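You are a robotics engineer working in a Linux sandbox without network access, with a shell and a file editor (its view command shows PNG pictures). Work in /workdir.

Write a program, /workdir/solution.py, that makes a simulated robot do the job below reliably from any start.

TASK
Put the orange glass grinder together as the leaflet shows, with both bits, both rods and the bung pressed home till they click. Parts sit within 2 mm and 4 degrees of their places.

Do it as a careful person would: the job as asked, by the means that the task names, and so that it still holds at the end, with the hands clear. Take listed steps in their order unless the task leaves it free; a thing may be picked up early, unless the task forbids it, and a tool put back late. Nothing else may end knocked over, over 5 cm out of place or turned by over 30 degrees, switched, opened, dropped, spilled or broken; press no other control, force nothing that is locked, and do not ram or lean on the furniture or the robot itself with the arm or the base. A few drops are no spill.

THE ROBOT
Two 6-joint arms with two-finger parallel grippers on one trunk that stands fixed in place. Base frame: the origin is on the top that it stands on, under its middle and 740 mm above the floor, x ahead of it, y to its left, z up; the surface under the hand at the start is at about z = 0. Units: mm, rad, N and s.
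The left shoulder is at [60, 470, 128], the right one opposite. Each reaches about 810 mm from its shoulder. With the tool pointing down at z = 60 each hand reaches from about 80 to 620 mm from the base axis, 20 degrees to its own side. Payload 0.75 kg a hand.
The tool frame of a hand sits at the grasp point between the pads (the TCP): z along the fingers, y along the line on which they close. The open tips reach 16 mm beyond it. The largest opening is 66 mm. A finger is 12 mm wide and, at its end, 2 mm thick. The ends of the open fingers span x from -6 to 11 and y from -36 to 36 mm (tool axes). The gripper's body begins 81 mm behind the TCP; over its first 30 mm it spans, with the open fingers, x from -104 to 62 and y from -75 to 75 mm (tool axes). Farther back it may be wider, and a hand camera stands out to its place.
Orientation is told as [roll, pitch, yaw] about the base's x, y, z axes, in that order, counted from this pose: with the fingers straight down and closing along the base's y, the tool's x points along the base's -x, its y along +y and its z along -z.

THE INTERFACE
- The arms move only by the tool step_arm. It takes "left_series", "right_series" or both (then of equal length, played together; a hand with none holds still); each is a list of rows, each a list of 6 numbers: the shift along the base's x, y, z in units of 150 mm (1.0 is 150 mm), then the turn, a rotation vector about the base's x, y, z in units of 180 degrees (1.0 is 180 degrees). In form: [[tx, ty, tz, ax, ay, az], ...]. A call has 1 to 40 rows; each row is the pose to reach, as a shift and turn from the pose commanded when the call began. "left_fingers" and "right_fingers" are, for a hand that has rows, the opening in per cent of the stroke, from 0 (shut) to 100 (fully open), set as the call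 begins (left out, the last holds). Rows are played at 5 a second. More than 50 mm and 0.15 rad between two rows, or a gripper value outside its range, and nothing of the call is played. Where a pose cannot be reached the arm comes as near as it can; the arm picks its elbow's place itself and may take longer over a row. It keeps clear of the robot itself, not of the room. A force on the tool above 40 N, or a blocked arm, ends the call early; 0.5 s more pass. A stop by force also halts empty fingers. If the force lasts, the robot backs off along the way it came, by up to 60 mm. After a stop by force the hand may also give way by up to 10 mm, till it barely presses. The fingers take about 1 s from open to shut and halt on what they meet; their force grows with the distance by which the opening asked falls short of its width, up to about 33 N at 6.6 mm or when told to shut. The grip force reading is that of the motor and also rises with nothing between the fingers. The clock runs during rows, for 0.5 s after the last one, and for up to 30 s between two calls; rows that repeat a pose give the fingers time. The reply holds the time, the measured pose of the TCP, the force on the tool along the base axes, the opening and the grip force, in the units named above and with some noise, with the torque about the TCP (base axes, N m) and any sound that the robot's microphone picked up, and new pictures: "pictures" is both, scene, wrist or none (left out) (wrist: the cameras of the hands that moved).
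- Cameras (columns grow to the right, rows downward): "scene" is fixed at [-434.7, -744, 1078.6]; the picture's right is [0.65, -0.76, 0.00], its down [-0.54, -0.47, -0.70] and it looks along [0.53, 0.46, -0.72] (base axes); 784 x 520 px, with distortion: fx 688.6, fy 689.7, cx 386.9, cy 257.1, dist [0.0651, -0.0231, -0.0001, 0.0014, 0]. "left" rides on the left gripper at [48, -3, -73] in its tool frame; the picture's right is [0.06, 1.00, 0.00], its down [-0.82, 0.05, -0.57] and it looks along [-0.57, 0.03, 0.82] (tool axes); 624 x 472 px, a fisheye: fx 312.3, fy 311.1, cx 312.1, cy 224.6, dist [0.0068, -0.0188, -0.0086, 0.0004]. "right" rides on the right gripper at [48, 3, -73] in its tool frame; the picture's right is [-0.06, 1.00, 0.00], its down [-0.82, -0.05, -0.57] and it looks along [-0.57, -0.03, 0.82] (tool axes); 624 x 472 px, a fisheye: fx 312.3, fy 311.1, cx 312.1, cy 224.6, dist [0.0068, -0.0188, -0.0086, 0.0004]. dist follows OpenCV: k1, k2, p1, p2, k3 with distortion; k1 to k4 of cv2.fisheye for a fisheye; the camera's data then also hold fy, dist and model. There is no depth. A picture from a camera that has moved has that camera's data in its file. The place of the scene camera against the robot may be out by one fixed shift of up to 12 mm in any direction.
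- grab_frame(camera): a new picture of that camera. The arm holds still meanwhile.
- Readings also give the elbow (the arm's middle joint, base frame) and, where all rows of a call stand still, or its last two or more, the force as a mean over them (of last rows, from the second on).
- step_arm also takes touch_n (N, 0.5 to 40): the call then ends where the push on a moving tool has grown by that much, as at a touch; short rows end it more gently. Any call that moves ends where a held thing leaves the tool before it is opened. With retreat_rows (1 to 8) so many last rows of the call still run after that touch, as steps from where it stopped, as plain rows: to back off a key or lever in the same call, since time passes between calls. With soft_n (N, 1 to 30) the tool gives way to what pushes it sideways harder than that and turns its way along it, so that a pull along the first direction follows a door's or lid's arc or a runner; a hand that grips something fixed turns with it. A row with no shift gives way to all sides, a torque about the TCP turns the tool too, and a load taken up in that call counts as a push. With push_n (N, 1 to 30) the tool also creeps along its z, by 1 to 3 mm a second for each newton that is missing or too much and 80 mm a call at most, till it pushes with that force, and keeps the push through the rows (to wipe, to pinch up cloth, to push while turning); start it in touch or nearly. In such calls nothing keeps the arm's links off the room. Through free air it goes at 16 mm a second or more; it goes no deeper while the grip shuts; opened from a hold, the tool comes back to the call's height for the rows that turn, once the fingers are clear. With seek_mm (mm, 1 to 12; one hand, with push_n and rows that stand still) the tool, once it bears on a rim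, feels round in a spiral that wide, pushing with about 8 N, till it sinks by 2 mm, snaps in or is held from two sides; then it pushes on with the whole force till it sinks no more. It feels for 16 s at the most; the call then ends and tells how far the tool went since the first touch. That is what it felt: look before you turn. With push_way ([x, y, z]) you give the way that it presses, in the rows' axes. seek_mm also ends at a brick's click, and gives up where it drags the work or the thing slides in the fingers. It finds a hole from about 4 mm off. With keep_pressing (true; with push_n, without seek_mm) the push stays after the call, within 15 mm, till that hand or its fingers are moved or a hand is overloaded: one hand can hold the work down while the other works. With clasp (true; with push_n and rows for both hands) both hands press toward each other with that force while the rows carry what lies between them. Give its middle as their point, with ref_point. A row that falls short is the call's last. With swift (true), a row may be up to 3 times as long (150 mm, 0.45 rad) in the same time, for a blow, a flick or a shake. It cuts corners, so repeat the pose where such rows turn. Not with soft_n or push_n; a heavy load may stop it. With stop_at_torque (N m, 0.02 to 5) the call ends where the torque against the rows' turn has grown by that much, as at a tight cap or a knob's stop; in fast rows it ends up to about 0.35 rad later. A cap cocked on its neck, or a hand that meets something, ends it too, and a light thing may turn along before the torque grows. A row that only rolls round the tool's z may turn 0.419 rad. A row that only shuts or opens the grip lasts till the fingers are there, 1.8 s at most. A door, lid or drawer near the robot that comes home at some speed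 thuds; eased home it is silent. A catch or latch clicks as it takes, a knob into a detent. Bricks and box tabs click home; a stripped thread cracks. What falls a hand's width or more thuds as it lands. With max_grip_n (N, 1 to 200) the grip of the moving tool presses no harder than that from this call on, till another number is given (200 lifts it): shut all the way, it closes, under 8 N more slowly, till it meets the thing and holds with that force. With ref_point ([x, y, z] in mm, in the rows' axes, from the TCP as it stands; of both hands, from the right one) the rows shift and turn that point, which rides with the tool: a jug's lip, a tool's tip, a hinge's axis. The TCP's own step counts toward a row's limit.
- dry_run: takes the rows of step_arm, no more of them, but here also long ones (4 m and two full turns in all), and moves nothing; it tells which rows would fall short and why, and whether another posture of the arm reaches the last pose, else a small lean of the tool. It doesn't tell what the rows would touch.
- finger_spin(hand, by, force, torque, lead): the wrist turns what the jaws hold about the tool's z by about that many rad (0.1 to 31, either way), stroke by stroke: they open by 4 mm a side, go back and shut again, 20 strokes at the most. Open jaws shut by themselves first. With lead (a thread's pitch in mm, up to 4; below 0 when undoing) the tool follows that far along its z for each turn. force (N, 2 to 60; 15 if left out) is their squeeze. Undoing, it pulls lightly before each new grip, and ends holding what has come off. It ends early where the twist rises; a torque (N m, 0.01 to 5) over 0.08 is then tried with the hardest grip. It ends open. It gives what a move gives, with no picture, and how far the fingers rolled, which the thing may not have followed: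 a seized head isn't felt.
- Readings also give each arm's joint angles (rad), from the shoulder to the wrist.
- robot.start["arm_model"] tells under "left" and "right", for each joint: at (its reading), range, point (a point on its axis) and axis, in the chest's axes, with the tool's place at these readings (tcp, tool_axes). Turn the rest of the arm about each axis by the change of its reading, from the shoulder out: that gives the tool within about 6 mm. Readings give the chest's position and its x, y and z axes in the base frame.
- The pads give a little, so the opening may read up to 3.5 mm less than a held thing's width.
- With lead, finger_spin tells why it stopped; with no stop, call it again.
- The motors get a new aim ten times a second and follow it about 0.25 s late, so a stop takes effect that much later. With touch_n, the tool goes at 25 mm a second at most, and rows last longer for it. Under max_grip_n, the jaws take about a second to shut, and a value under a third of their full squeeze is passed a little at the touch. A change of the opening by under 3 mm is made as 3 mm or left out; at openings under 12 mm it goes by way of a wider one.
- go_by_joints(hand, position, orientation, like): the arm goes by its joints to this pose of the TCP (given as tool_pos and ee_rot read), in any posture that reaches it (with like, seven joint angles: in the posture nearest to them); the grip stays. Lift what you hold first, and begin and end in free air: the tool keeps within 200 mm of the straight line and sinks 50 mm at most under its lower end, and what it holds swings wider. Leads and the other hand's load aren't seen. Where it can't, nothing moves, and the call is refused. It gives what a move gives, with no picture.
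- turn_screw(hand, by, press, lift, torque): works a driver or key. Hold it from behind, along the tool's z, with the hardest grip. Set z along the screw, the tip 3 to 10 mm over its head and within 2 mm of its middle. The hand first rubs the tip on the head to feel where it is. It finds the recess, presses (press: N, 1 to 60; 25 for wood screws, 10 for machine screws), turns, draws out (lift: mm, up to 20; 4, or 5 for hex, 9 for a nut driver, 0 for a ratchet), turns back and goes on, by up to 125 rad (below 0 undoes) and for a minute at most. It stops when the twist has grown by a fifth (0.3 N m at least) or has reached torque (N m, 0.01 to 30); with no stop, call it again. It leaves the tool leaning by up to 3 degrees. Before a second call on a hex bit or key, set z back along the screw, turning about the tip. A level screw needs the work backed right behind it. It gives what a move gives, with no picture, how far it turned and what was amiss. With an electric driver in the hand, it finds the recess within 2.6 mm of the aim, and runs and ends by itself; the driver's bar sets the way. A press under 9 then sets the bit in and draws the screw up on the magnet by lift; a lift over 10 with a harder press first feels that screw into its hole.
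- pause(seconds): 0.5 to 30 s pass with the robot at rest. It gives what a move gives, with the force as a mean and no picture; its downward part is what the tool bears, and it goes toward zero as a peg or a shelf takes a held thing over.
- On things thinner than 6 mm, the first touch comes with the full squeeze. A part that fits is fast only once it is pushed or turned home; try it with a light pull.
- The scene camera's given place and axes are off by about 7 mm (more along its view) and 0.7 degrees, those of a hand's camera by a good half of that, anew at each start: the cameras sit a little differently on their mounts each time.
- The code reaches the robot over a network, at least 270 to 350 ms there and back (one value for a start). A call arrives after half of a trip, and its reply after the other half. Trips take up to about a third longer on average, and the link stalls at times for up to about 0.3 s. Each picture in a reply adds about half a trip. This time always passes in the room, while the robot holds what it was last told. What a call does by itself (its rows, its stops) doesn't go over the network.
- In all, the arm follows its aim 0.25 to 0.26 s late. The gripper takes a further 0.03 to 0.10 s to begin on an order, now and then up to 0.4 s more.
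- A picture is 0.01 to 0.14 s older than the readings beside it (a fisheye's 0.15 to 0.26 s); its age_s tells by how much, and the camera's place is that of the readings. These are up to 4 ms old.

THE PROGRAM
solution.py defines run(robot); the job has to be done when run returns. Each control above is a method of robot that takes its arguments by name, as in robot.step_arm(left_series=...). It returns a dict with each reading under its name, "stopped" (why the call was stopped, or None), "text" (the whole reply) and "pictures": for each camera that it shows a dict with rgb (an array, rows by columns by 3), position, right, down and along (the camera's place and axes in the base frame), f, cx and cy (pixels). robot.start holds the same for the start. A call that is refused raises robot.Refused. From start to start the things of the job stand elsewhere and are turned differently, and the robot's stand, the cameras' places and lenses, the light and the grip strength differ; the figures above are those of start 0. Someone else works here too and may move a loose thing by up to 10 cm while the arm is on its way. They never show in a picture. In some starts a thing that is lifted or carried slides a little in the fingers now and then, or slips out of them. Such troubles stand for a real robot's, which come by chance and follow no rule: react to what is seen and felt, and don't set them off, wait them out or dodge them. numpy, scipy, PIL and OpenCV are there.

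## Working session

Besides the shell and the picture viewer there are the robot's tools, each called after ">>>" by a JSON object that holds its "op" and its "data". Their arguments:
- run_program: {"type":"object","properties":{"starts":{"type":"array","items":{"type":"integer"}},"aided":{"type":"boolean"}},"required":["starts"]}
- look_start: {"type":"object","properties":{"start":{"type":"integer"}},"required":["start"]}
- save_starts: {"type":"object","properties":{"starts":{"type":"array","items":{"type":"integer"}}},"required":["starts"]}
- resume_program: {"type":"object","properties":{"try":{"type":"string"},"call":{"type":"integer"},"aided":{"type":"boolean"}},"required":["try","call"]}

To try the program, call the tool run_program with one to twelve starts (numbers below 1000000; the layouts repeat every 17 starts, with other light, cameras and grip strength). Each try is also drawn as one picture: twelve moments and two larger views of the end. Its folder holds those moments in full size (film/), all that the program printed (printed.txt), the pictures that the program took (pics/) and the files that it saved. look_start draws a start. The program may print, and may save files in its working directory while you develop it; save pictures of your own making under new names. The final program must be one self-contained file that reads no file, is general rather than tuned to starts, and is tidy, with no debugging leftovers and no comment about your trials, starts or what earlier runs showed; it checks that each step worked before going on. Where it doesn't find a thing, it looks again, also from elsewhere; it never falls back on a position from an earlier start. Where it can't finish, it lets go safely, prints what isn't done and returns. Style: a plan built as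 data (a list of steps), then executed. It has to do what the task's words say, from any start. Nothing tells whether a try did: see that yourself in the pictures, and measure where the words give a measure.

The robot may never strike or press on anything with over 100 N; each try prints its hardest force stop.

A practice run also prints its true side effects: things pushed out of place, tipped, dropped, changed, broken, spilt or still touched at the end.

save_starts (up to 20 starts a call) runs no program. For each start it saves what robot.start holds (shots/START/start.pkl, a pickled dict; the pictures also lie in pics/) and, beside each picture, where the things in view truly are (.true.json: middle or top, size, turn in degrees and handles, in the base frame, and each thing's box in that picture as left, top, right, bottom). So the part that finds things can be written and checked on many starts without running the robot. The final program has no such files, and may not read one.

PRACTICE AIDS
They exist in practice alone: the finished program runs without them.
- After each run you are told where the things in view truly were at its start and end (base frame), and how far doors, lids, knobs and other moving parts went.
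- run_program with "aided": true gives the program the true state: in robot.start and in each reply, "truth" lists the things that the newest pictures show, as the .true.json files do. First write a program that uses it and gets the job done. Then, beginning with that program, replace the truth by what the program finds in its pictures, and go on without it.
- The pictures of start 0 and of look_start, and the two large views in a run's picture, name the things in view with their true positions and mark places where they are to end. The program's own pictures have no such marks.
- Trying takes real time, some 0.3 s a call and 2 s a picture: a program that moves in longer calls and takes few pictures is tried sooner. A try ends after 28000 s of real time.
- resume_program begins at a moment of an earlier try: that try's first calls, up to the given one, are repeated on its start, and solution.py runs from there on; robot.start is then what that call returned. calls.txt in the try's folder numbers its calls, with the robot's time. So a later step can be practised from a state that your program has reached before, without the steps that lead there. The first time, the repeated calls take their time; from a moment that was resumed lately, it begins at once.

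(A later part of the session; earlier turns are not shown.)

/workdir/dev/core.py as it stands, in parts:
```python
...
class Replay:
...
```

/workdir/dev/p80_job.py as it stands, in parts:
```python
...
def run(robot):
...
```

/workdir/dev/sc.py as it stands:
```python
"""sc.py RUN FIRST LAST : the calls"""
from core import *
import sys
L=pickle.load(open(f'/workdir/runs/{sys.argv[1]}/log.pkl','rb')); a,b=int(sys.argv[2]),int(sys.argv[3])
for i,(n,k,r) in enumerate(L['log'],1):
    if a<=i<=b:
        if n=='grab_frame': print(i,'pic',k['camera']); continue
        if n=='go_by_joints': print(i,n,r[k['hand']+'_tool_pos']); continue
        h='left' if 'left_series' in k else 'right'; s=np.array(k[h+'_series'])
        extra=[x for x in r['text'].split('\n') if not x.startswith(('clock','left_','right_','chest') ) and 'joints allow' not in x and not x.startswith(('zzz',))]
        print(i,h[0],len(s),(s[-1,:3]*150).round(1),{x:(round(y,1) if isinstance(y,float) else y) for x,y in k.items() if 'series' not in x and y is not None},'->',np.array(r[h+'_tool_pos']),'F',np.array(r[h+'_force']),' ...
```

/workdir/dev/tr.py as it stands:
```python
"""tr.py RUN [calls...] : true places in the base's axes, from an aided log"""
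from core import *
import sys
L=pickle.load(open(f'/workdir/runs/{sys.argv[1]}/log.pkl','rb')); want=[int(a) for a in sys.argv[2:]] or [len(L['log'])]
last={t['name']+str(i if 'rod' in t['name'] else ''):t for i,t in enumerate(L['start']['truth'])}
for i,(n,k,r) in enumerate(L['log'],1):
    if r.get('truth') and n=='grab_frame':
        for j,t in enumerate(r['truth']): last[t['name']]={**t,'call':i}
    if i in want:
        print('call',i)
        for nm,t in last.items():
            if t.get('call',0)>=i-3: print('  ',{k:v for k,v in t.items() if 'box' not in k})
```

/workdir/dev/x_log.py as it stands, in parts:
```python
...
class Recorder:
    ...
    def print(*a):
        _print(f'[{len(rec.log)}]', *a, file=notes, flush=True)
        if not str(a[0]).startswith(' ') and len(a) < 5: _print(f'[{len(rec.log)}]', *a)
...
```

```bash
cd /workdir/dev; export OMP_NUM_THREADS=1; python sv.py 017_start6 38 72 0.75; python tr.py 017_start6 42 44 46 48 66 68 70 72 | grep -E "call [0-9]|pan|base" | cut -c1-250
```

```text
42 l stand 0.83 1.00 s80 x1 | base 0.76 0.75 s31 x1 | pan 0.71 0.94 s136 x0 |
44 l stand 0.83 1.00 s76 x1 | base 0.85 0.77 s50 x2 | pan 0.69 0.89 s124 x6 |
46 l stand 0.84 1.00 s73 x0 | base 0.85 0.82 s45 x0 | pan 0.67 0.97 s129 x7 |
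48 l stand 0.84 1.00 s74 x0 | base 0.83 0.78 s48 x1 | pan 0.65 0.91 s122 x14 |
56 l stand 0.82 1.00 s82 x1 | base 0.83 0.70 s44 x2 | pan 0.71 0.95 s143 x7 |
58 l stand 0.82 1.00 s87 x1 | base 0.84 0.79 s39 x1 | pan 0.70 0.97 s141 x1 |
61 l stand 0.82 1.00 s84 x1 | base 0.91 0.71 s30 x0 | pan 0.73 0.96 s145 x0 |
66 l stand 0.84 1.00 s84 x0 | base 0.75 0.76 s32 x0 | pan 0.70 0.94 s134 x0 |
68 l stand 0.85 1.00 s82 x0 | base 0.82 0.69 s31 x0 | pan 0.71 0.92 s133 x9 |
70 l stand 0.83 1.00 s76 x0 | base 0.83 0.76 s45 x1 | pan 0.67 0.95 s125 x1 |
72 l stand 0.85 1.00 s77 x0 | base 0.82 0.80 s45 x1 | pan!! 0.67 0.93 s128 x33 | pan 0.67 0.93 s128 x1 |
call 42
   {'name': 'grinder motor base', 'centre': [252.0, -98.0, 63.0], 'size': [170.0, 190.0, 126.0], 'yaw': -6.0, 'tilt': 0, 'foot_top_z': [0.0, 126.0], 'call': 42}
   {'name': 'grinder water pan', 'centre': [250.0, -113.0, 106.0], 'size': [136.0, 136.0, 26.0], 'yaw': -6.0, 'tilt': 0, 'foot_top_z': [93.0, 119.0], 'call': 42}
call 44
   {'name': 'grinder motor base', 'centre': [252.0, -98.0, 63.0], 'size': [170.0, 190.0, 126.0], 'yaw': -6.0, 'tilt': 0, 'foot_top_z': [0.0, 126.0], 'call': 44}
   {'name': 'grinder water pan', 'centre': [250.0, -114.0, 88.0], 'size': [136.0, 136.0, 26.0], 'yaw': -6.0, 'tilt': 2, 'foot_top_z': [72.0, 104.0], 'call': 44}
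call 46
   {'name': 'grinder motor base', 'centre': [252.0, -98.0, 63.0], 'size': [170.0, 190.0, 126.0], 'yaw': -6.0, 'tilt': 0, 'foot_top_z': [0.0, 126.0], 'call': 46}
   {'name': 'grinder water pan', 'centre': [250.0, -113.0, 88.0], 'size': [136.0, 136.0, 26.0], 'yaw': -8.0, 'tilt': 3, 'foot_top_z': [72.0, 104.0], 'call': 46}
call 48
   {'name': 'grinder motor base', 'centre': [252.0, -98.0, 63.0], 'size': [170.0, 190.0, 126.0], 'yaw': -6.0, 'tilt': 0, 'foot_top_z': [0.0, 126.0], 'call': 48}
   {'name': 'grinder water pan', 'centre': [251.0, -113.0, 88.0], 'size': [136.0, 136.0, 26.0], 'yaw': -6.0, 'tilt': 3, 'foot_top_z': [72.0, 105.0], 'call': 48}
call 66
   {'name': 'grinder motor base', 'centre': [250.0, -94.0, 63.0], 'size': [170.0, 190.0, 126.0], 'yaw': -5.0, 'tilt': 0, 'foot_top_z': [0.0, 126.0], 'call': 66}
   {'name': 'grinder water pan', 'centre': [250.0, -109.0, 108.0], 'size': [136.0, 136.0, 26.0], 'yaw': -5.0, 'tilt': 0, 'foot_top_z': [95.0, 122.0], 'call': 66}
call 68
   {'name': 'grinder motor base', 'centre': [250.0, -94.0, 63.0], 'size': [170.0, 190.0, 126.0], 'yaw': -5.0, 'tilt': 0, 'foot_top_z': [0.0, 126.0], 'call': 68}
   {'name': 'grinder water pan', 'centre': [250.0, -110.0, 98.0], 'size': [136.0, 136.0, 26.0], 'yaw': -6.0, 'tilt': 0, 'foot_top_z': [84.0, 111.0], 'call': 68}
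call 70
   {'name': 'grinder motor base', 'centre': [250.0, -94.0, 63.0], 'size': [170.0, 190.0, 126.0], 'yaw': -5.0, 'tilt': 0, 'foot_top_z': [0.0, 126.0], 'call': 70}
   {'name': 'grinder water pan', 'centre': [249.0, -109.0, 88.0], 'size': [136.0, 136.0, 26.0], 'yaw': -7.0, 'tilt': 2, 'foot_top_z': [72.0, 103.0], 'call': 70}
call 72
   {'name': 'grinder motor base', 'centre': [250.0, -94.0, 63.0], 'size': [170.0, 190.0, 126.0], 'yaw': -5.0, 'tilt': 0, 'foot_top_z': [0.0, 126.0], 'call': 72}
   {'name': 'grinder water pan', 'centre': [250.0, -109.0, 88.0], 'size': [136.0, 136.0, 26.0], 'yaw': -6.0, 'tilt': 2, 'foot_top_z': [72.0, 103.0], 'call': 72}
```

View /workdir/tmp/a.png

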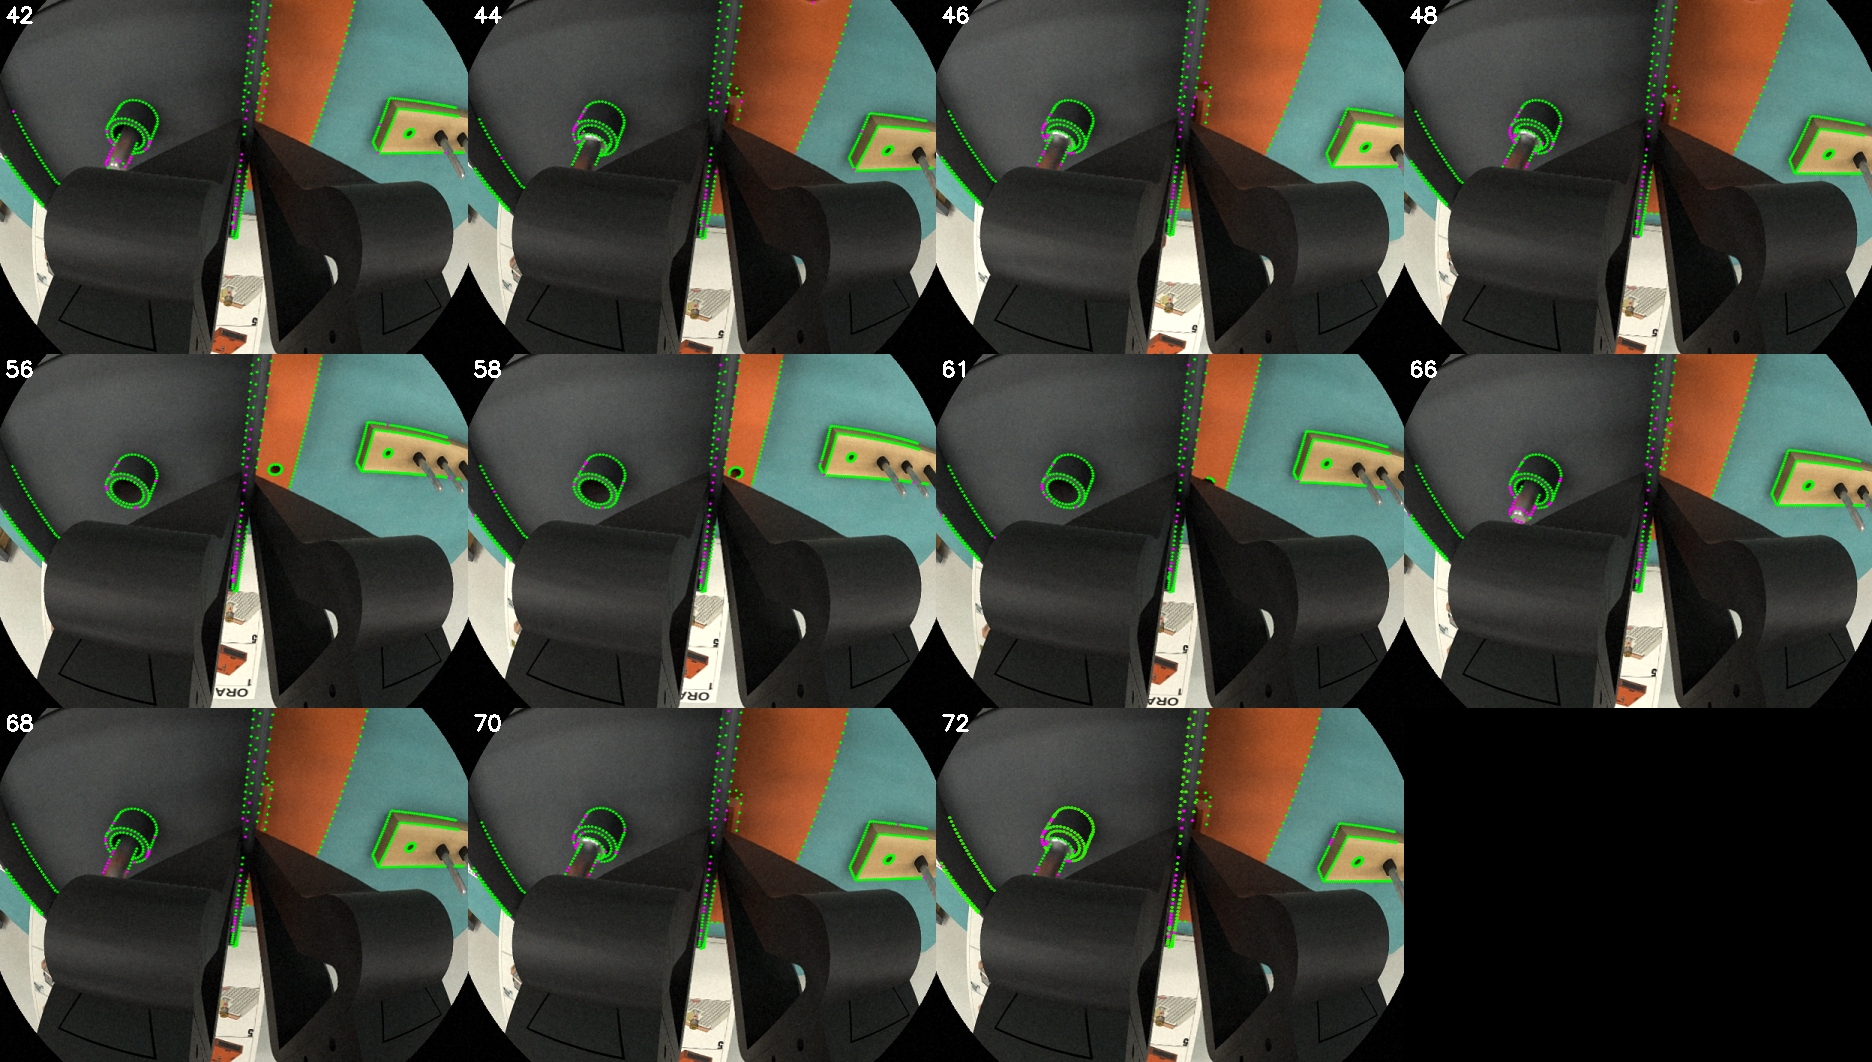

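```bash
cd /workdir/dev; export OMP_NUM_THREADS=1; cat > prof.py <<'E'
from core import *
import sys,time,cProfile,pstats
R=Replay(sys.argv[1]); t=time.time()
p=cProfile.Profile(); p.enable()
try: run(R)
except Done: pass
p.disable()
print('replayed',len(R.log),'of',len(R.L['log']),'%.0fs'%(time.time()-t))
pstats.Stats(p).sort_stats('cumtime').print_stats(38)
E
python prof.py 017_start6 | grep -v "^ *\(halt\|press\|after\)" | cut -c1-150 | tail -50
```

```text
first rod left 0.02 tilt 15 at [ 0.  0. 33.] False
second rod left 0.04 tilt 15 at [ 0.  0. 33.] False
shield left 0.68 tilt 30 at [ 0.  0. 93.] False
replayed 588 of 588 157s
         49385904 function calls (43103440 primitive calls) in 157.336 seconds

   Ordered by: cumulative time
   List reduced from 540 to 38 due to restriction <38>

   ncalls  tottime  percall  cumtime  percall filename:lineno(function)
        1    0.000    0.000  157.337  157.337 /workdir/dev/p80_job.py:211(run)
        9    0.001    0.000  132.217   14.691 /workdir/dev/p80_job.py:188(do_step)
      161    0.013    0.000   78.415    0.487 /workdir/dev/p70_rig.py:125(look)
      796    0.073    0.000   76.155    0.096 /workdir/dev/p55_view.py:15(__init__)
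      737    0.020    0.000   75.869    0.103 /workdir/dev/p55_view.py:188(follow)
       13    0.001    0.000   61.801    4.754 /workdir/dev/p80_job.py:63(fetch)
      572    0.018    0.000   59.630    0.104 /workdir/dev/p55_view.py:54(sight)
      717    0.544    0.001   58.801    0.082 /workdir/dev/p20_picture.py:158(__init__)
       93    0.002    0.000   50.564    0.544 /workdir/dev/p80_job.py:52(check_hold)
       12    0.000    0.000   46.729    3.894 /workdir/dev/p80_job.py:128(put_in)
       16    0.002    0.000   37.767    2.360 /workdir/dev/p80_job.py:79(line_up)
  1386961   37.559    0.000   37.559    0.000 {method 'reduce' of 'numpy.ufunc' objects}
     1924    0.307    0.000   37.209    0.019 /workdir/dev/p60_room.py:45(clearance)
    22546    4.256    0.000   36.537    0.002 /workdir/dev/p10_shape.py:140(cast_all)
     1940    5.262    0.003   36.484    0.019 /workdir/dev/p60_room.py:33(gaps)
       23    0.003    0.000   36.248    1.576 /workdir/dev/p55_view.py:158(find)
       49    0.005    0.000   35.428    0.723 /workdir/dev/p55_view.py:125(examine)
    73072   18.283    0.000   29.345    0.000 /workdir/dev/p10_shape.py:113(cast)
     2863    0.896    0.000   26.664    0.009 /workdir/dev/p20_picture.py:76(__init__)
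       42    0.001    0.000   25.535    0.608 /workdir/dev/p75_grips.py:91(plan_carry)
       92    0.010    0.000   25.485    0.277 /workdir/dev/p75_grips.py:59(best_carry)
      209    0.062    0.000   25.424    0.122 /workdir/dev/p75_grips.py:35(grip_costs)
        1    0.000    0.000   24.694   24.694 /workdir/dev/p70_rig.py:132(survey)
       13    0.002    0.000   23.184    1.783 /workdir/dev/p80_job.py:27(pick_up)
      224    0.005    0.000   22.858    0.102 /workdir/dev/p55_view.py:104(attempt)
     8314    8.029    0.001   22.510    0.003 /workdir/dev/p20_picture.py:235(judge)
      716   10.886    0.015   20.706    0.029 /workdir/dev/p20_picture.py:188(explore)
       13    0.001    0.000   20.490    1.576 /workdir/dev/p70_rig.py:188(locate)
   364273    0.201    0.000   19.177    0.000 {method 'max' of 'numpy.ndarray' objects}
     1257    0.510    0.000   17.131    0.014 /workdir/dev/p20_picture.py:254(search)
     4644    0.631    0.000   16.062    0.003 /workdir/dev/p20_picture.py:218(__init__)
    24964    4.682    0.000   15.506    0.001 /workdir/dev/p10_shape.py:103(distance)
    30751    0.176    0.000   15.091    0.000 /workdir/dev/p50_belief.py:67(relation)
       26    0.001    0.000   14.045    0.540 /workdir/dev/p80_job.py:132(press)
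      705    0.017    0.000   13.951    0.020 /workdir/dev/p55_view.py:50(shows)
    28783    0.029    0.000   13.899    0.000 /workdir/dev/p50_belief.py:72(where)
215103/61502    1.151    0.000   13.437    0.000 /workdir/dev/p50_belief.py:55(chain)
```

```bash
cd /workdir/runs; for k in 1 2 3; do echo "== $k"; cat 017_start$k/notes.txt | cut -c1-130 | uniq; done
```

```text
== 1
[16] pan left 0.07 tilt 0 at [  0. -66.  14.] False
[48]    halt 28 ['base'] [ 0.03 -3.27  0.28]
[50]    press 5 soft_n [ 0.9 11.4  0.3] [ 0.9 11.3  0.6] [ 0.5 -1.5  3.3] 0 
[52]    press 10 seek_mm [1.2 1.8 2. ] [0.9 1.9 2.2] [  3.2 -11.    6.5] 0 
[56]    after False [0.53 2.26 2.41]
[59]    after True [0.38 0.74 0.29]
[62] grid right 0.13 tilt 0 at [61.  0. 14.] False
[83]    halt 13 ['pan'] [0.4  0.58 0.27]
[85]    press 5 soft_n [1.  0.4 0.6] [0.7 0.6 0.5] [ 0.8  2.3 17.5] 0 
[89]    after True [0.89 0.75 0.31]
[92] bung left 0.46 tilt 15 at [ 0.  0. 14.] False
[95] bung right 0.34 tilt 8 at [ 0.  0. 14.] False
[98] bung left 0.47 tilt 15 at [ 0.  0. 14.] False
[140]    halt 15 ['grid'] [ 1.01 -3.28  0.66]
[143]    halt 15 ['grid'] [0.62 1.79 0.22]
[145]    press 5 soft_n [0.6 5.5 1.6] [0.  5.7 1.5] [ 1.9 -5.8  7.5] 0 
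[146]    press 10 seek_mm [3.5 0.6 3. ] [3.5 0.6 3. ] [ 1.1 -2.8  3.4] 1 it sank and bears again, or is held from
[150]    after True [2.11 0.78 2.46]
[154] sponge right 0.03 tilt 0 at [ 0.  0. 36.] False
[184]    halt 28 ['grid'] [ 0.4  -3.56  0.23]
[186]    not seen in the hand
[186]    press 5 soft_n [ 1.4 -3.5  0.9] [ 0.9 -3.7  0.8] [ 0.3  2.6 11.9] 0 
[190]    after True [ 0.3  -0.3   0.44]
[194] large bit right 0.04 tilt 8 at [ 0.  0. 13.] False
[221]    halt 40 ['base'] [ 0.42 -4.7   0.53]
[223]    press 5 soft_n [ 1.5 27.   0.2] [ 0.7 27.4 10.2] [-1.2 -2.8  5.1] 0 
[223] large bit: it went askew
[236]    halt 40 ['base'] [0.37 0.56 0.25]
[238]    press 5 soft_n [0.6 9.3 0.5] [0.4 9.3 0.5] [1.8 0.1 7.9] 0 
[240]    press 14 soft_n [0.1 5.8 0.9] [0.3 6.1 0.9] [ 1.2 -3.5 20. ] 0 
[242]    press 21 soft_n [0.1 5.7 1.2] [0.1 5.7 1.2] [-0.5 -6.1 25.9] 0 
[244]    press 29 soft_n [0.2 5.7 1.7] [0.5 5.4 1.4] [ -1.  -10.6  32.6] 0 
[245] large bit: it didn't go in
[259]    halt 12 [] [0.23 1.46 0.54]
[267] large bit right 0.07 tilt 8 at [ 0.  0. 13.] False
[291]    halt 40 ['base'] [ 0.58 -1.17  0.35]
[293]    press 5 soft_n [ 0.6 12.1  0.3] [ 0.5 12.   0.3] [ 0.2 -0.6  7.4] 0 
[295]    press 14 soft_n [0.4 7.6 0.7] [0.2 7.4 0.4] [-0.9 -2.7 18.6] 0 
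[297]    press 21 soft_n [0.3 7.  0.8] [0.4 6.8 0.7] [-2.1 -5.4 24.4] 0 
[299]    press 29 soft_n [ 3.9 -1.3  2.2] [ 4.  -1.1  2. ] [-3.1 -8.1 32.2] 0 
[300] large bit: it didn't go in
[320]    halt 40 ['base'] [ 0.75 -3.64  0.51]
[322]    press 5 soft_n [ 2.7 33.3  0.4] [ 2.7 33.   0.2] [-3.  -4.7  2. ] 0 
[324]    press 10 seek_mm [0.7 6.8 2.1] [0.6 6.8 1.7] [3.  4.2 4. ] 0  it sank and bears again, or is held fro
[326]    press 14 soft_n [0.9 5.  0.9] [0.6 5.3 0.7] [-0.2 -3.1 16.8] 0 
[328]    press 21 soft_n [0.5 5.1 1. ] [0.5 5.2 1. ] [-2.3 -7.6 22.5] 0 
[330]    press 29 soft_n [0.5 5.  1.6] [0.4 5.  1.6] [-4.6 -9.3 32.9] 0 
[331] large bit: it didn't go in
[340]    halt 12 [] [0.24 0.69 0.46]
[347] large bit right 0.04 tilt 8 at [ 0.  0. 13.] False
[380]    halt 40 ['base'] [ 0.53 -0.56  0.21]
[382]    press 5 soft_n [ 0.8 14.3  0.2] [ 0.6 14.3  0.2] [-0.5 -1.5  6.3] 0 
[384]    press 10 seek_mm [0.3 3.2 0.5] [0.2 3.2 0.4] [1.2 2.6 4.3] 0  it sank and bears again, or is held fro
[385]    press 14 soft_n [0.4 0.9 1.3] [0.4 0.9 1.3] [-1.1 -3.  15.6] 1 
[389]    after True [0.34 1.   1.  ]
[393] small bit right 0.13 tilt 8 at [0. 0. 8.] False
[431]    halt 18 ['base'] [ 0.57 -0.16  0.49]
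[433]    press 5 soft_n [0.7 7.7 0.4] [1.  8.4 2.6] [ 1.3  1.5 12.5] 0 
[434]    press 10 seek_mm [1.  2.6 2.2] [1.  2.6 2.2] [-0.1  2.7  3.1] 1  it sank and bears again, or is held fro
[438]    after True [1.18 2.93 3.61]
[442] first rod left 0.15 tilt 30 at [ 0.  0. 33.] False
[465]    halt 21 ['base'] [0.42 0.82 0.2 ]
[467]    press 5 soft_n [0.5 1.8 0.6] [1.1 2.6 0.5] [-1.8  0.9  9.8] 0 
[468]    press 14 soft_n [0.4 1.2 1. ] [0.4 1.2 1. ] [-0.8 -2.8 17.2] 1 
[472]    after True [ 0.62 -4.94  1.05]
[475]    after True [ 1.77 -1.12  1.  ]
[477] second rod left 0.09 tilt 23 at [ 0.  0. 33.] False
[512]    halt 21 ['base'] [ 0.02 -2.98  0.41]
[514]    press 5 soft_n [0.5 2.2 1.1] [0.3 2.2 0.9] [ 6.  -8.4 12.2] 0 
[516]    press 14 soft_n [1.  1.9 1.7] [0.3 2.5 1.4] [ 2.2 -2.4 16.6] 0 
[517]    press 21 soft_n [1.  1.4 2.2] [1.  1.4 2.2] [-1.2  5.5 23.5] 1 
[521]    after True [0.26 0.55 0.86]
[524] shield: the arm fell short of its way
[527] shield left 1.91 tilt 0 at [ 0.  0. 93.] True
[548]    halt 12 [] [ 0.26 -0.79  0.4 ]
[555] shield right 0.39 tilt 30 at [ 0.  0. 93.] False
[575]    mark not seen
[590]    halt 58 ['base'] [ 0.63 -1.16  0.49]
[592]    press 5 soft_n [1.7 3.8 1.7] [2.6 3.7 2.1] [0.6 1.7 5. ] 0 
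[596]    after True [1.93 2.77 0.9 ]
[599]    after True [0.71 0.44 0.41]
== 2
[14] pan left 0.09 tilt 8 at [ 0. 66. 14.] False
[38]    halt 28 ['base'] [ 0.44 -3.38  0.14]
[40]    press 5 soft_n [0.8 0.6 0. ] [ 0.8 -0.1  0.2] [ 0.7 -3.7 17.1] 0 
[44]    after True [ 2.76 -1.68  2.06]
[47]    after True [1.02 0.71 0.19]
[50] grid right 0.11 tilt 0 at [61.  0. 14.] False
[53] grid: lost sight of it on the way down
[57] grid right 0.11 tilt 0 at [61.  0. 14.] False
[78]    halt 13 ['pan'] [0.24 0.21 0.37]
[80]    press 5 soft_n [0.7 0.7 0.6] [1.  1.4 0.6] [ 0.9  1.3 16.4] 0 
[84]    after True [0.84 1.18 0.13]
[88] bung left 0.89 tilt 23 at [ 0.  0. 14.] False
[111]    halt 15 ['grid'] [0.12 0.87 0.3 ]
[113]    press 5 soft_n [0.8 5.6 0.4] [0.4 5.9 0.4] [-0.5  0.4 10.1] 0 
[115]    press 10 seek_mm [0.5 3.2 1. ] [0.3 3.2 0.8] [0.1 2.1 2.5] 0 it sank and bears again, or is held from
[116]    press 14 soft_n [2.4 0.2 2.7] [2.4 0.2 2.7] [-0.2  3.7 19.2] 1 
[120]    after True [0.56 0.72 3.26]
[124] sponge right 0.08 tilt 8 at [ 0.  0. 36.] False
[154]    halt 28 ['grid'] [ 0.71 -3.67  0.41]
[156]    press 5 soft_n [ 1.2 -2.8  0.5] [ 1.2 -1.1  0.7] [ 0.1  3.3 11.3] 0 
[160]    after True [ 0.53 -0.07  0.33]
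[164] large bit right 0.1 tilt 8 at [ 0.  0. 13.] False
[194]    halt 12 [] [0.97 0.01 0.51]
[197]    halt 12 [] [ 0.21 -1.26  0.38]
[203] large bit right 0.1 tilt 8 at [ 0.  0. 13.] False
[228]    halt 12 [] [ 0.43 -0.57  0.35]
[234] large bit right 0.1 tilt 8 at [ 0.  0. 13.] False
[263]    halt 40 ['base'] [ 0.54 -0.21  0.34]
[265]    press 5 soft_n [ 0.3 15.5  0.4] [ 0.2 15.3  0.4] [ 1.7 -1.   8.3] 0 
[267]    press 10 seek_mm [0.3 7.5 0.8] [0.6 7.8 0.7] [1.2 2.8 3.7] 0  it sank and bears again, or is held fro
[269]    press 14 soft_n [0.9 6.4 1.5] [0.7 6.6 1.5] [ 1.2 -0.3 17.8] 0 
[270]    press 21 soft_n [0.3 0.7 2.6] [0.3 0.7 2.6] [-0.9 -3.6 24.2] 1 
[274]    after True [0.73 1.73 1.32]
[279] small bit right 0.14 tilt 8 at [0. 0. 8.] False
[307]    halt 18 [] [0.62 1.6  0.37]
[309]    press 5 soft_n [2.4 9.3 0.6] [ 1.6 10.6  3.2] [-0.5 -3.1  3.5] 0 
[311]    press 10 seek_mm [1.1 7.3 3.4] [1.3 6.9 3.3] [1.8 6.5 5.7] 0  it sank and bears again, or is held fro
[313]    press 10 seek_mm [1.2 6.4 2.8] [1.7 6.5 2.9] [-3.  -1.6 17.8] 0 
[315]    press 14 soft_n [1.7 6.4 2.8] [1.8 6.5 2.8] [-3.6 -2.9 16.6] 0 
[317]    press 21 soft_n [3.  1.  2.6] [ 2.   8.7 25.5] [-3.8 -5.  23.2] 0 
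[317] small bit: it went askew
[334]    halt 18 [] [ 1.27 -1.89  0.41]
[337]    halt 18 [] [ 0.47 -2.37  0.24]
[339]    press 5 soft_n [0.7 8.1 0.2] [0.7 8.3 0.2] [ 1.  -1.3  9.1] 0 
[341]    press 10 seek_mm [0.7 8.4 0.7] [0.6 8.3 0.6] [-0.6 -6.2 10.1] 0 
[343]    press 10 seek_mm [0.6 8.  0.1] [0.6 8.1 0.2] [ 7.   2.7 19.3] 0 
[344] small bit: it didn't go in
[346] small bit: no way to take hold of it
[346] not done: small bit
== 3
[22] pan left 0.03 tilt 0 at [  0. -66.  14.] False
[54]    halt 28 ['base'] [ 1.05 -1.58  0.2 ]
[61]    halt 28 ['base'] [ 0.35 -3.85  0.22]
[63]    press 5 soft_n [ 3.1 17.3  0.9] [ 3.4 21.4  4.2] [-1.1  1.6  8. ] 0 
[65]    not seen in the hand
[65]    press 10 seek_mm [3.8 5.8 4.5] [3.7 5.9 4.6] [0.4 2.1 2.6] 0 it sank and bears again, or is held from
[67]    press 10 seek_mm [0.5 5.  4.9] [0.4 1.8 2.4] [ -0.2 -10.9   7.7] 0 
[71]    after False [5.57 0.08 2.39]
[74]    after True [0.83 0.48 0.48]
[77] grid right 0.3 tilt 0 at [-61.   0.  14.] False
[106]    halt 13 ['pan'] [0.99 1.65 0.39]
[113]    halt 13 ['pan'] [3.84 4.78 1.2 ]
[117]    halt 13 ['pan'] [ 0.65 -1.5   1.55]
[119]    press 5 soft_n [2.6 6.  2. ] [4.8 6.4 4.4] [ -6.4 -13.3  -0.1] 0 
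[121]    press 10 seek_mm [2.7 3.4 3.1] [3.6 3.7 2.6] [-0.2 -0.4  2.6] 0  it sank and bears again, or is held fro
[123]    press 10 seek_mm [2.  4.4 4.7] [0.8 1.7 1.5] [-5.6  8.7  8.9] 0 
[127]    after True [14.57  4.76 10.52]
[130]    after True [16.09  7.49 10.54]
[130] grid: it doesn't sit right
[132] grid right 0.3 tilt 8 at [-61.   0.  14.] False
[158]    halt 13 ['pan'] [ 0.61 -1.53  0.16]
[160]    press 5 soft_n [1.2 1.6 0.3] [0.9 1.4 0.9] [ 0.3  2.7 17.4] 0 
[164]    after True [0.94 1.42 0.4 ]
[169] bung left 5.0 tilt 60 at [ 0.  0. 14.] False
[191]    halt 15 ['grid'] [ 0.04 -2.15  0.62]
[193]    press 5 soft_n [0.8 6.  0.6] [1.7 5.8 1.8] [1.  4.7 9.7] 0 
[194]    press 10 seek_mm [2.  0.9 1.7] [2.  0.9 1.7] [-2.4  2.7 -0.5] 1 it sank and bears again, or is held from
[198]    after True [0.71 1.55 1.39]
[202] sponge right 0.02 tilt 8 at [ 0.  0. 36.] False
[225]    halt 28 ['grid'] [0.27 0.25 0.18]
[227]    press 5 soft_n [ 1.6 -3.1  0.6] [ 1.  -0.6  0.5] [0.4 2.3 6.9] 0 
[231]    after True [0.83 0.19 0.71]
[235] large bit right 0.18 tilt 8 at [ 0.  0. 13.] False
[245] large bit: the arm fell short of its way
[250] large bit right 0.19 tilt 8 at [ 0.  0. 13.] False
[260] large bit: the arm fell short of its way
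[265] large bit right 0.21 tilt 8 at [ 0.  0. 13.] False
[288] large bit: the arm fell short of its way
[302]    halt 40 ['base'] [ 0.8  -3.34  0.26]
[304]    press 5 soft_n [ 4.8 31.5  1.3] [ 3.4 31.   7.7] [ 1.2  6.9 11. ] 0 
[306]    press 10 seek_mm [1.8 5.1 7.1] [1.5 7.4 0.4] [-1.5 -6.4 -4.9] 0  it sank and bears again, or is held fro
[308]    press 14 soft_n [0.6 3.1 0.6] [0.5 2.4 0.3] [-1.3 -4.9 16.7] 0 
[310]    press 21 soft_n [ 1.4 -2.   0.6] [1.1 0.  0.9] [-0.6 -1.7 23.6] 0 
[312]    press 29 soft_n [ 4.5 -6.4  2.4] [0.6 0.8 0.4] [-1.3 -3.9 36.8] 0 
[313] large bit: it didn't go in
[321]    halt 12 [] [0.21 0.22 0.46]
[368] large bit: can't find it
[411] large bit: can't find it
[411] not done: large bit
```

```bash
cd /workdir/dev; export OMP_NUM_THREADS=1; python sc.py 017_start3 100 124 | cut -c1-200; python sc.py 017_start3 236 246 | cut -c1-300; python sc.py 017_start3 284 290 | cut -c1-300;  python sc.py 017_start1 522 525 | cut -c1-400
```

```text
100 r 7 [  0.3   1.  -28.7] {} -> [237.4   4.6 124.7] F [1.7 5.9 3.5] w 2.6 32.7 
101 r 3 [-0.8 -2.1 -0. ] {} -> [236.8   2.4 123.2] F [-1.2 -4.2 -1. ] w 2.6 31.5 
102 r 3 [ 2.2  0.2 24.2] {} -> [237.2   2.  127. ] F [ 2.   5.8 -4.4] w 2.6 32.0 
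103 r 2 [0.3 1.6 0.1] {} -> [237.4   2.6 127.7] F [ 2.3  5.7 -3.7] w 2.6 32.1 
104 r 2 [0.2 1.1 0.1] {} -> [238.    3.3 128.3] F [ 1.7  1.9 -4.1] w 2.6 32.4 
105 r 2 [-0.4  0.5  0. ] {} -> [237.9   3.7 129.1] F [ 1.1  2.3 -3.6] w 2.6 32.7 
106 pic right
107 r 2 [-0.4  0.7  0. ] {} -> [238.8   6.1 130.1] F [ 5.6 10.7 -0.3] w 2.6 31.5 
108 r 2 [-1.2 -1.3 -0.1] {} -> [238.2   5.2 130.3] F [ 1.3  0.9 -5. ] w 2.6 31.9 
109 r 2 [-0.7 -0.5 -0. ] {} -> [237.3   5.4 130.9] F [ 1.7  4.  -3.6] w 2.6 31.6 
110 r 2 [ 0.  -0.7 -0. ] {} -> [237.3   5.3 131.2] F [ 5.6 14.4 -0.8] w 2.6 32.2 
111 r 2 [ 0.  -0.6 -0. ] {} -> [236.8   3.6 131.8] F [ 2.   5.1 -2.6] w 2.6 31.9 
112 r 2 [0.5 0.7 0. ] {} -> [236.3   3.  132.1] F [-3.1 -5.8 -6.7] w 2.6 31.7 
113 pic right
114 r 4 [  2.3   2.5 -23.8] {} -> [237.    4.9 124.1] F [ -6.7 -15.8  -4. ] w 2.6 31.9 
115 r 2 [ 0.7  1.4 -0. ] {} -> [237.6   6.1 124.2] F [ -6.5 -15.8  -4.3] w 2.6 32.2 
116 r 2 [0.3 0.5 0. ] {} -> [238.2   7.2 124.5] F [ -6.5 -16.9  -5.1] w 2.6 32.2 
117 pic right
118 r 15 [0. 0. 0.] {'push_n': 5, 'push_way': [0, 0, -1], 'soft_n': 2} -> [239.    9.3 119. ] F [ -6.4 -13.3  -0.1] w 2.6 32.1 
119 pic right
120 r 3 [0. 0. 0.] {'push_n': 10, 'push_way': [0, 0, -1], 'seek_mm': 3} -> [238.5   2.6 114.8] F [-0.2 -0.4  2.6] w 2.6 31.9 the right tool went since the first touch: [-0.5, -6.5, -4.1] stopped in ro
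121 pic right
122 r 3 [0. 0. 0.] {'push_n': 10, 'push_way': [0, 0, -1], 'seek_mm': 3} -> [239.7   4.1 114.4] F [-5.6  8.7  8.9] w 2.6 31.9 the right tool went since the first touch: [1.4, 1.2, 0.1]
123 pic right
124 r 8 [0. 0. 0.] {'push_n': 1, 'push_way': [0, 0, -1]} -> [239.7   2.5 114.5] F [-5.9  9.6  8. ] w 2.6 31.7 
236 r 34 [117.   23.4 211.2] {'right_fingers': 66.7} -> [ 346.3 -381.8  296.8] F [-7.4 -1.1 -6.7] w 44.6 0.1 
237 r 27 [-140.4  -37.4 -203.1] {'right_fingers': 66.7} -> [ 206.9 -420.    95.6] F [8.4 3.3 1.9] w 44.6 0.1 
238 r 7 [ -1.8   0.  -28.8] {} -> [ 206.5 -420.6   70. ] F [-0.9  0.   5.8] w 44.6 0.0 
239 pic right
240 r 2 [0. 0. 0.] {'right_fingers': 51.5} -> [ 205.9 -420.4   69.3] F [-0.3  0.5  4.6] w 34.6 0.0 
241 r 6 [ -0.9   1.3 -23.3] {} -> [ 205.6 -419.8   57.1] F [0.4 1.  4.5] w 34.6 0.1 right hand out of reach, approached as far as the arm can: row 3 (row 3: the arm would meet the robot's body; short by 8.0 mm and 0.052 rad)
242 r 4 [-2.8 -0.5 -7.4] {} -> [ 205.3 -419.9   56.9] F [0.7 1.3 4.2] w 34.6 0.0 right hand out of reach, approached as far as the arm can: row 1 (row 1: the arm would meet the robot's body; short by 5.0 mm and 0.017 rad)
243 r 4 [-2.8 -1.5 -7.2] {} -> [ 205.1 -419.9   56.4] F [-0.4  1.5  5. ] w 34.6 0.0 right hand out of reach, approached as far as the arm can: row 1 (row 1: the arm would meet the robot's body; short by 5.0 mm and 0.017 rad)
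244 pic right
245 r 8 [ -6.1   0.  -27.8] {} -> [ 204.7 -420.    56. ] F [-0.4  0.3  3. ] w 34.6 0.1 right hand out of reach, approached as far as the arm can: row 1 (row 1: the arm would meet the robot's body; short by 4.0 mm and 0.017 rad)
246 r 7 [ 4.6  0.1 31.6] {} -> [ 204.4 -420.3   81.5] F [ 2.3 -1.4 -8.5] w 34.6 0.0 
284 r 14 [11.4  4.3 72.6] {} -> [ 217.6 -418.2   98.7] F [ 1.3  1.1 -8.2] w 17.3 32.3 
285 pic right
286 r 31 [-36.7 419.6  66.9] {} -> [186.2   0.4 164.6] F [ -3.  -12.4  -4.1] w 17.3 32.4 
287 pic right
288 r 7 [ -5.2 -10.4  45.9] {} -> [181.   -4.5 196.3] F [ 5.1 16.   4.5] w 17.3 32.0 
289 go_by_joints [180.9, -4.4, 196.3]
290 r 5 [-8.3 -5.4  6.3] {} -> [174.2  -8.1 195.7] F [ 4.1 15.5  4.4] w 17.3 31.7 
522 l 8 [ 0.4  0.4 -5. ] {} -> [ 324.6 -102.5  137.4] F [-8.7 19.3 -4.9] w 24.5 0.1 
523 l 8 [-0.1  1.3 25.8] {} -> [323.3 -99.6 164.1] F [-9.7 19.7 -6.4] w 24.5 0.0 
524 l 8 [-1.7  3.3 25.2] {} -> [322.2 -97.8 188.6] F [-8.8 18.6 -6.7] w 24.5 0.2 
525 go_by_joints [322.2, -97.5, 190.9]
```

```bash
cd /workdir/dev; export OMP_NUM_THREADS=1; python sv.py 017_start3 96 130 0.75; python tr.py 017_start3 99 106 113 117 119 121 123 127 | grep -E "call [0-9]|pan|base|grid" | sed -e "s/'size': [^]]*], //" | cut -c1-250
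```

```text
99 r pan 0.66 0.71 s48 x4 | grid 0.85 0.66 s292 x0 |
106 r pan 0.72 0.84 s73 x8 | grid 0.87 0.87 s296 x0 |
113 r pan 0.51 0.78 s23 x2 | grid 0.87 0.76 s298 x0 |
117 r pan 0.67 0.72 s82 x5 | grid 0.87 0.84 s295 x0 |
119 r pan 0.67 0.57 s88 x6 | grid!! 0.87 0.90 s297 x108 | grid 0.88 0.88 s299 x2 |
121 r pan 0.63 0.61 s86 x4 | grid 0.87 0.92 s292 x10 |
123 r pan 0.62 0.60 s93 x6 | grid!! 0.85 0.83 s285 x103 | grid 0.86 0.83 s288 x2 |
127 r pan!! 0.43 0.06 s38 x-1 | grid 0.82 0.92 s334 x18 |
130 r stand 0.83 1.00 s78 x2 | pan 0.67 0.59 s148 x35 | grid 0.89 0.88 s474 x5 |
call 99
   {'name': 'grinder motor base', 'centre': [171.0, -5.0, 63.0], 'yaw': 173.0, 'tilt': 0, 'foot_top_z': [0.0, 126.0], 'call': 99}
   {'name': 'grinder water pan', 'centre': [174.0, 10.0, 85.0], 'yaw': 173.0, 'tilt': 0, 'foot_top_z': [72.0, 98.0], 'call': 99}
   {'name': 'grinder work grid', 'centre': [174.0, 9.0, 141.0], 'yaw': 173.0, 'tilt': 0, 'foot_top_z': [129.0, 153.0], 'call': 99}
call 106
   {'name': 'grinder motor base', 'centre': [171.0, -5.0, 63.0], 'yaw': 173.0, 'tilt': 0, 'foot_top_z': [0.0, 126.0], 'call': 106}
   {'name': 'grinder water pan', 'centre': [174.0, 10.0, 85.0], 'yaw': 173.0, 'tilt': 0, 'foot_top_z': [72.0, 98.0], 'call': 106}
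   {'name': 'grinder work grid', 'centre': [174.0, 9.0, 117.0], 'yaw': 173.0, 'tilt': 1, 'foot_top_z': [104.0, 129.0], 'call': 106}
call 113
   {'name': 'grinder motor base', 'centre': [171.0, -5.0, 63.0], 'yaw': 173.0, 'tilt': 0, 'foot_top_z': [0.0, 126.0], 'call': 113}
   {'name': 'grinder water pan', 'centre': [174.0, 10.0, 85.0], 'yaw': 173.0, 'tilt': 0, 'foot_top_z': [72.0, 98.0], 'call': 113}
   {'name': 'grinder work grid', 'centre': [173.0, 8.0, 120.0], 'yaw': 173.0, 'tilt': 1, 'foot_top_z': [107.0, 132.0], 'call': 113}
call 117
   {'name': 'grinder motor base', 'centre': [171.0, -5.0, 63.0], 'yaw': 173.0, 'tilt': 0, 'foot_top_z': [0.0, 126.0], 'call': 117}
   {'name': 'grinder water pan', 'centre': [174.0, 10.0, 85.0], 'yaw': 173.0, 'tilt': 0, 'foot_top_z': [72.0, 98.0], 'call': 117}
   {'name': 'grinder work grid', 'centre': [174.0, 12.0, 113.0], 'yaw': 173.0, 'tilt': 1, 'foot_top_z': [100.0, 126.0], 'call': 117}
call 119
   {'name': 'grinder motor base', 'centre': [171.0, -5.0, 63.0], 'yaw': 173.0, 'tilt': 0, 'foot_top_z': [0.0, 126.0], 'call': 119}
   {'name': 'grinder water pan', 'centre': [174.0, 10.0, 85.0], 'yaw': 173.0, 'tilt': 0, 'foot_top_z': [72.0, 98.0], 'call': 119}
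   {'name': 'grinder work grid', 'centre': [175.0, 14.0, 107.0], 'yaw': 173.0, 'tilt': 3, 'foot_top_z': [91.0, 124.0], 'call': 119}
call 121
   {'name': 'grinder motor base', 'centre': [171.0, -5.0, 63.0], 'yaw': 173.0, 'tilt': 0, 'foot_top_z': [0.0, 126.0], 'call': 121}
   {'name': 'grinder water pan', 'centre': [174.0, 9.0, 85.0], 'yaw': 173.0, 'tilt': 0, 'foot_top_z': [72.0, 98.0], 'call': 121}
   {'name': 'grinder work grid', 'centre': [175.0, 8.0, 105.0], 'yaw': 173.0, 'tilt': 2, 'foot_top_z': [91.0, 119.0], 'call': 121}
call 123
   {'name': 'grinder motor base', 'centre': [171.0, -5.0, 63.0], 'yaw': 173.0, 'tilt': 0, 'foot_top_z': [0.0, 126.0], 'call': 123}
   {'name': 'grinder water pan', 'centre': [174.0, 10.0, 87.0], 'yaw': 173.0, 'tilt': 2, 'foot_top_z': [72.0, 103.0], 'call': 123}
   {'name': 'grinder work grid', 'centre': [176.0, 9.0, 106.0], 'yaw': 173.0, 'tilt': 4, 'foot_top_z': [91.0, 122.0], 'call': 123}
call 127
   {'name': 'grinder motor base', 'centre': [171.0, -5.0, 63.0], 'yaw': 173.0, 'tilt': 0, 'foot_top_z': [0.0, 126.0], 'call': 127}
   {'name': 'grinder water pan', 'centre': [174.0, 9.0, 85.0], 'yaw': 173.0, 'tilt': 0, 'foot_top_z': [72.0, 98.0], 'call': 127}
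   {'name': 'grinder work grid', 'centre': [187.0, 18.0, 110.0], 'yaw': 162.0, 'tilt': 0, 'foot_top_z': [98.0, 121.0], 'call': 127}
```

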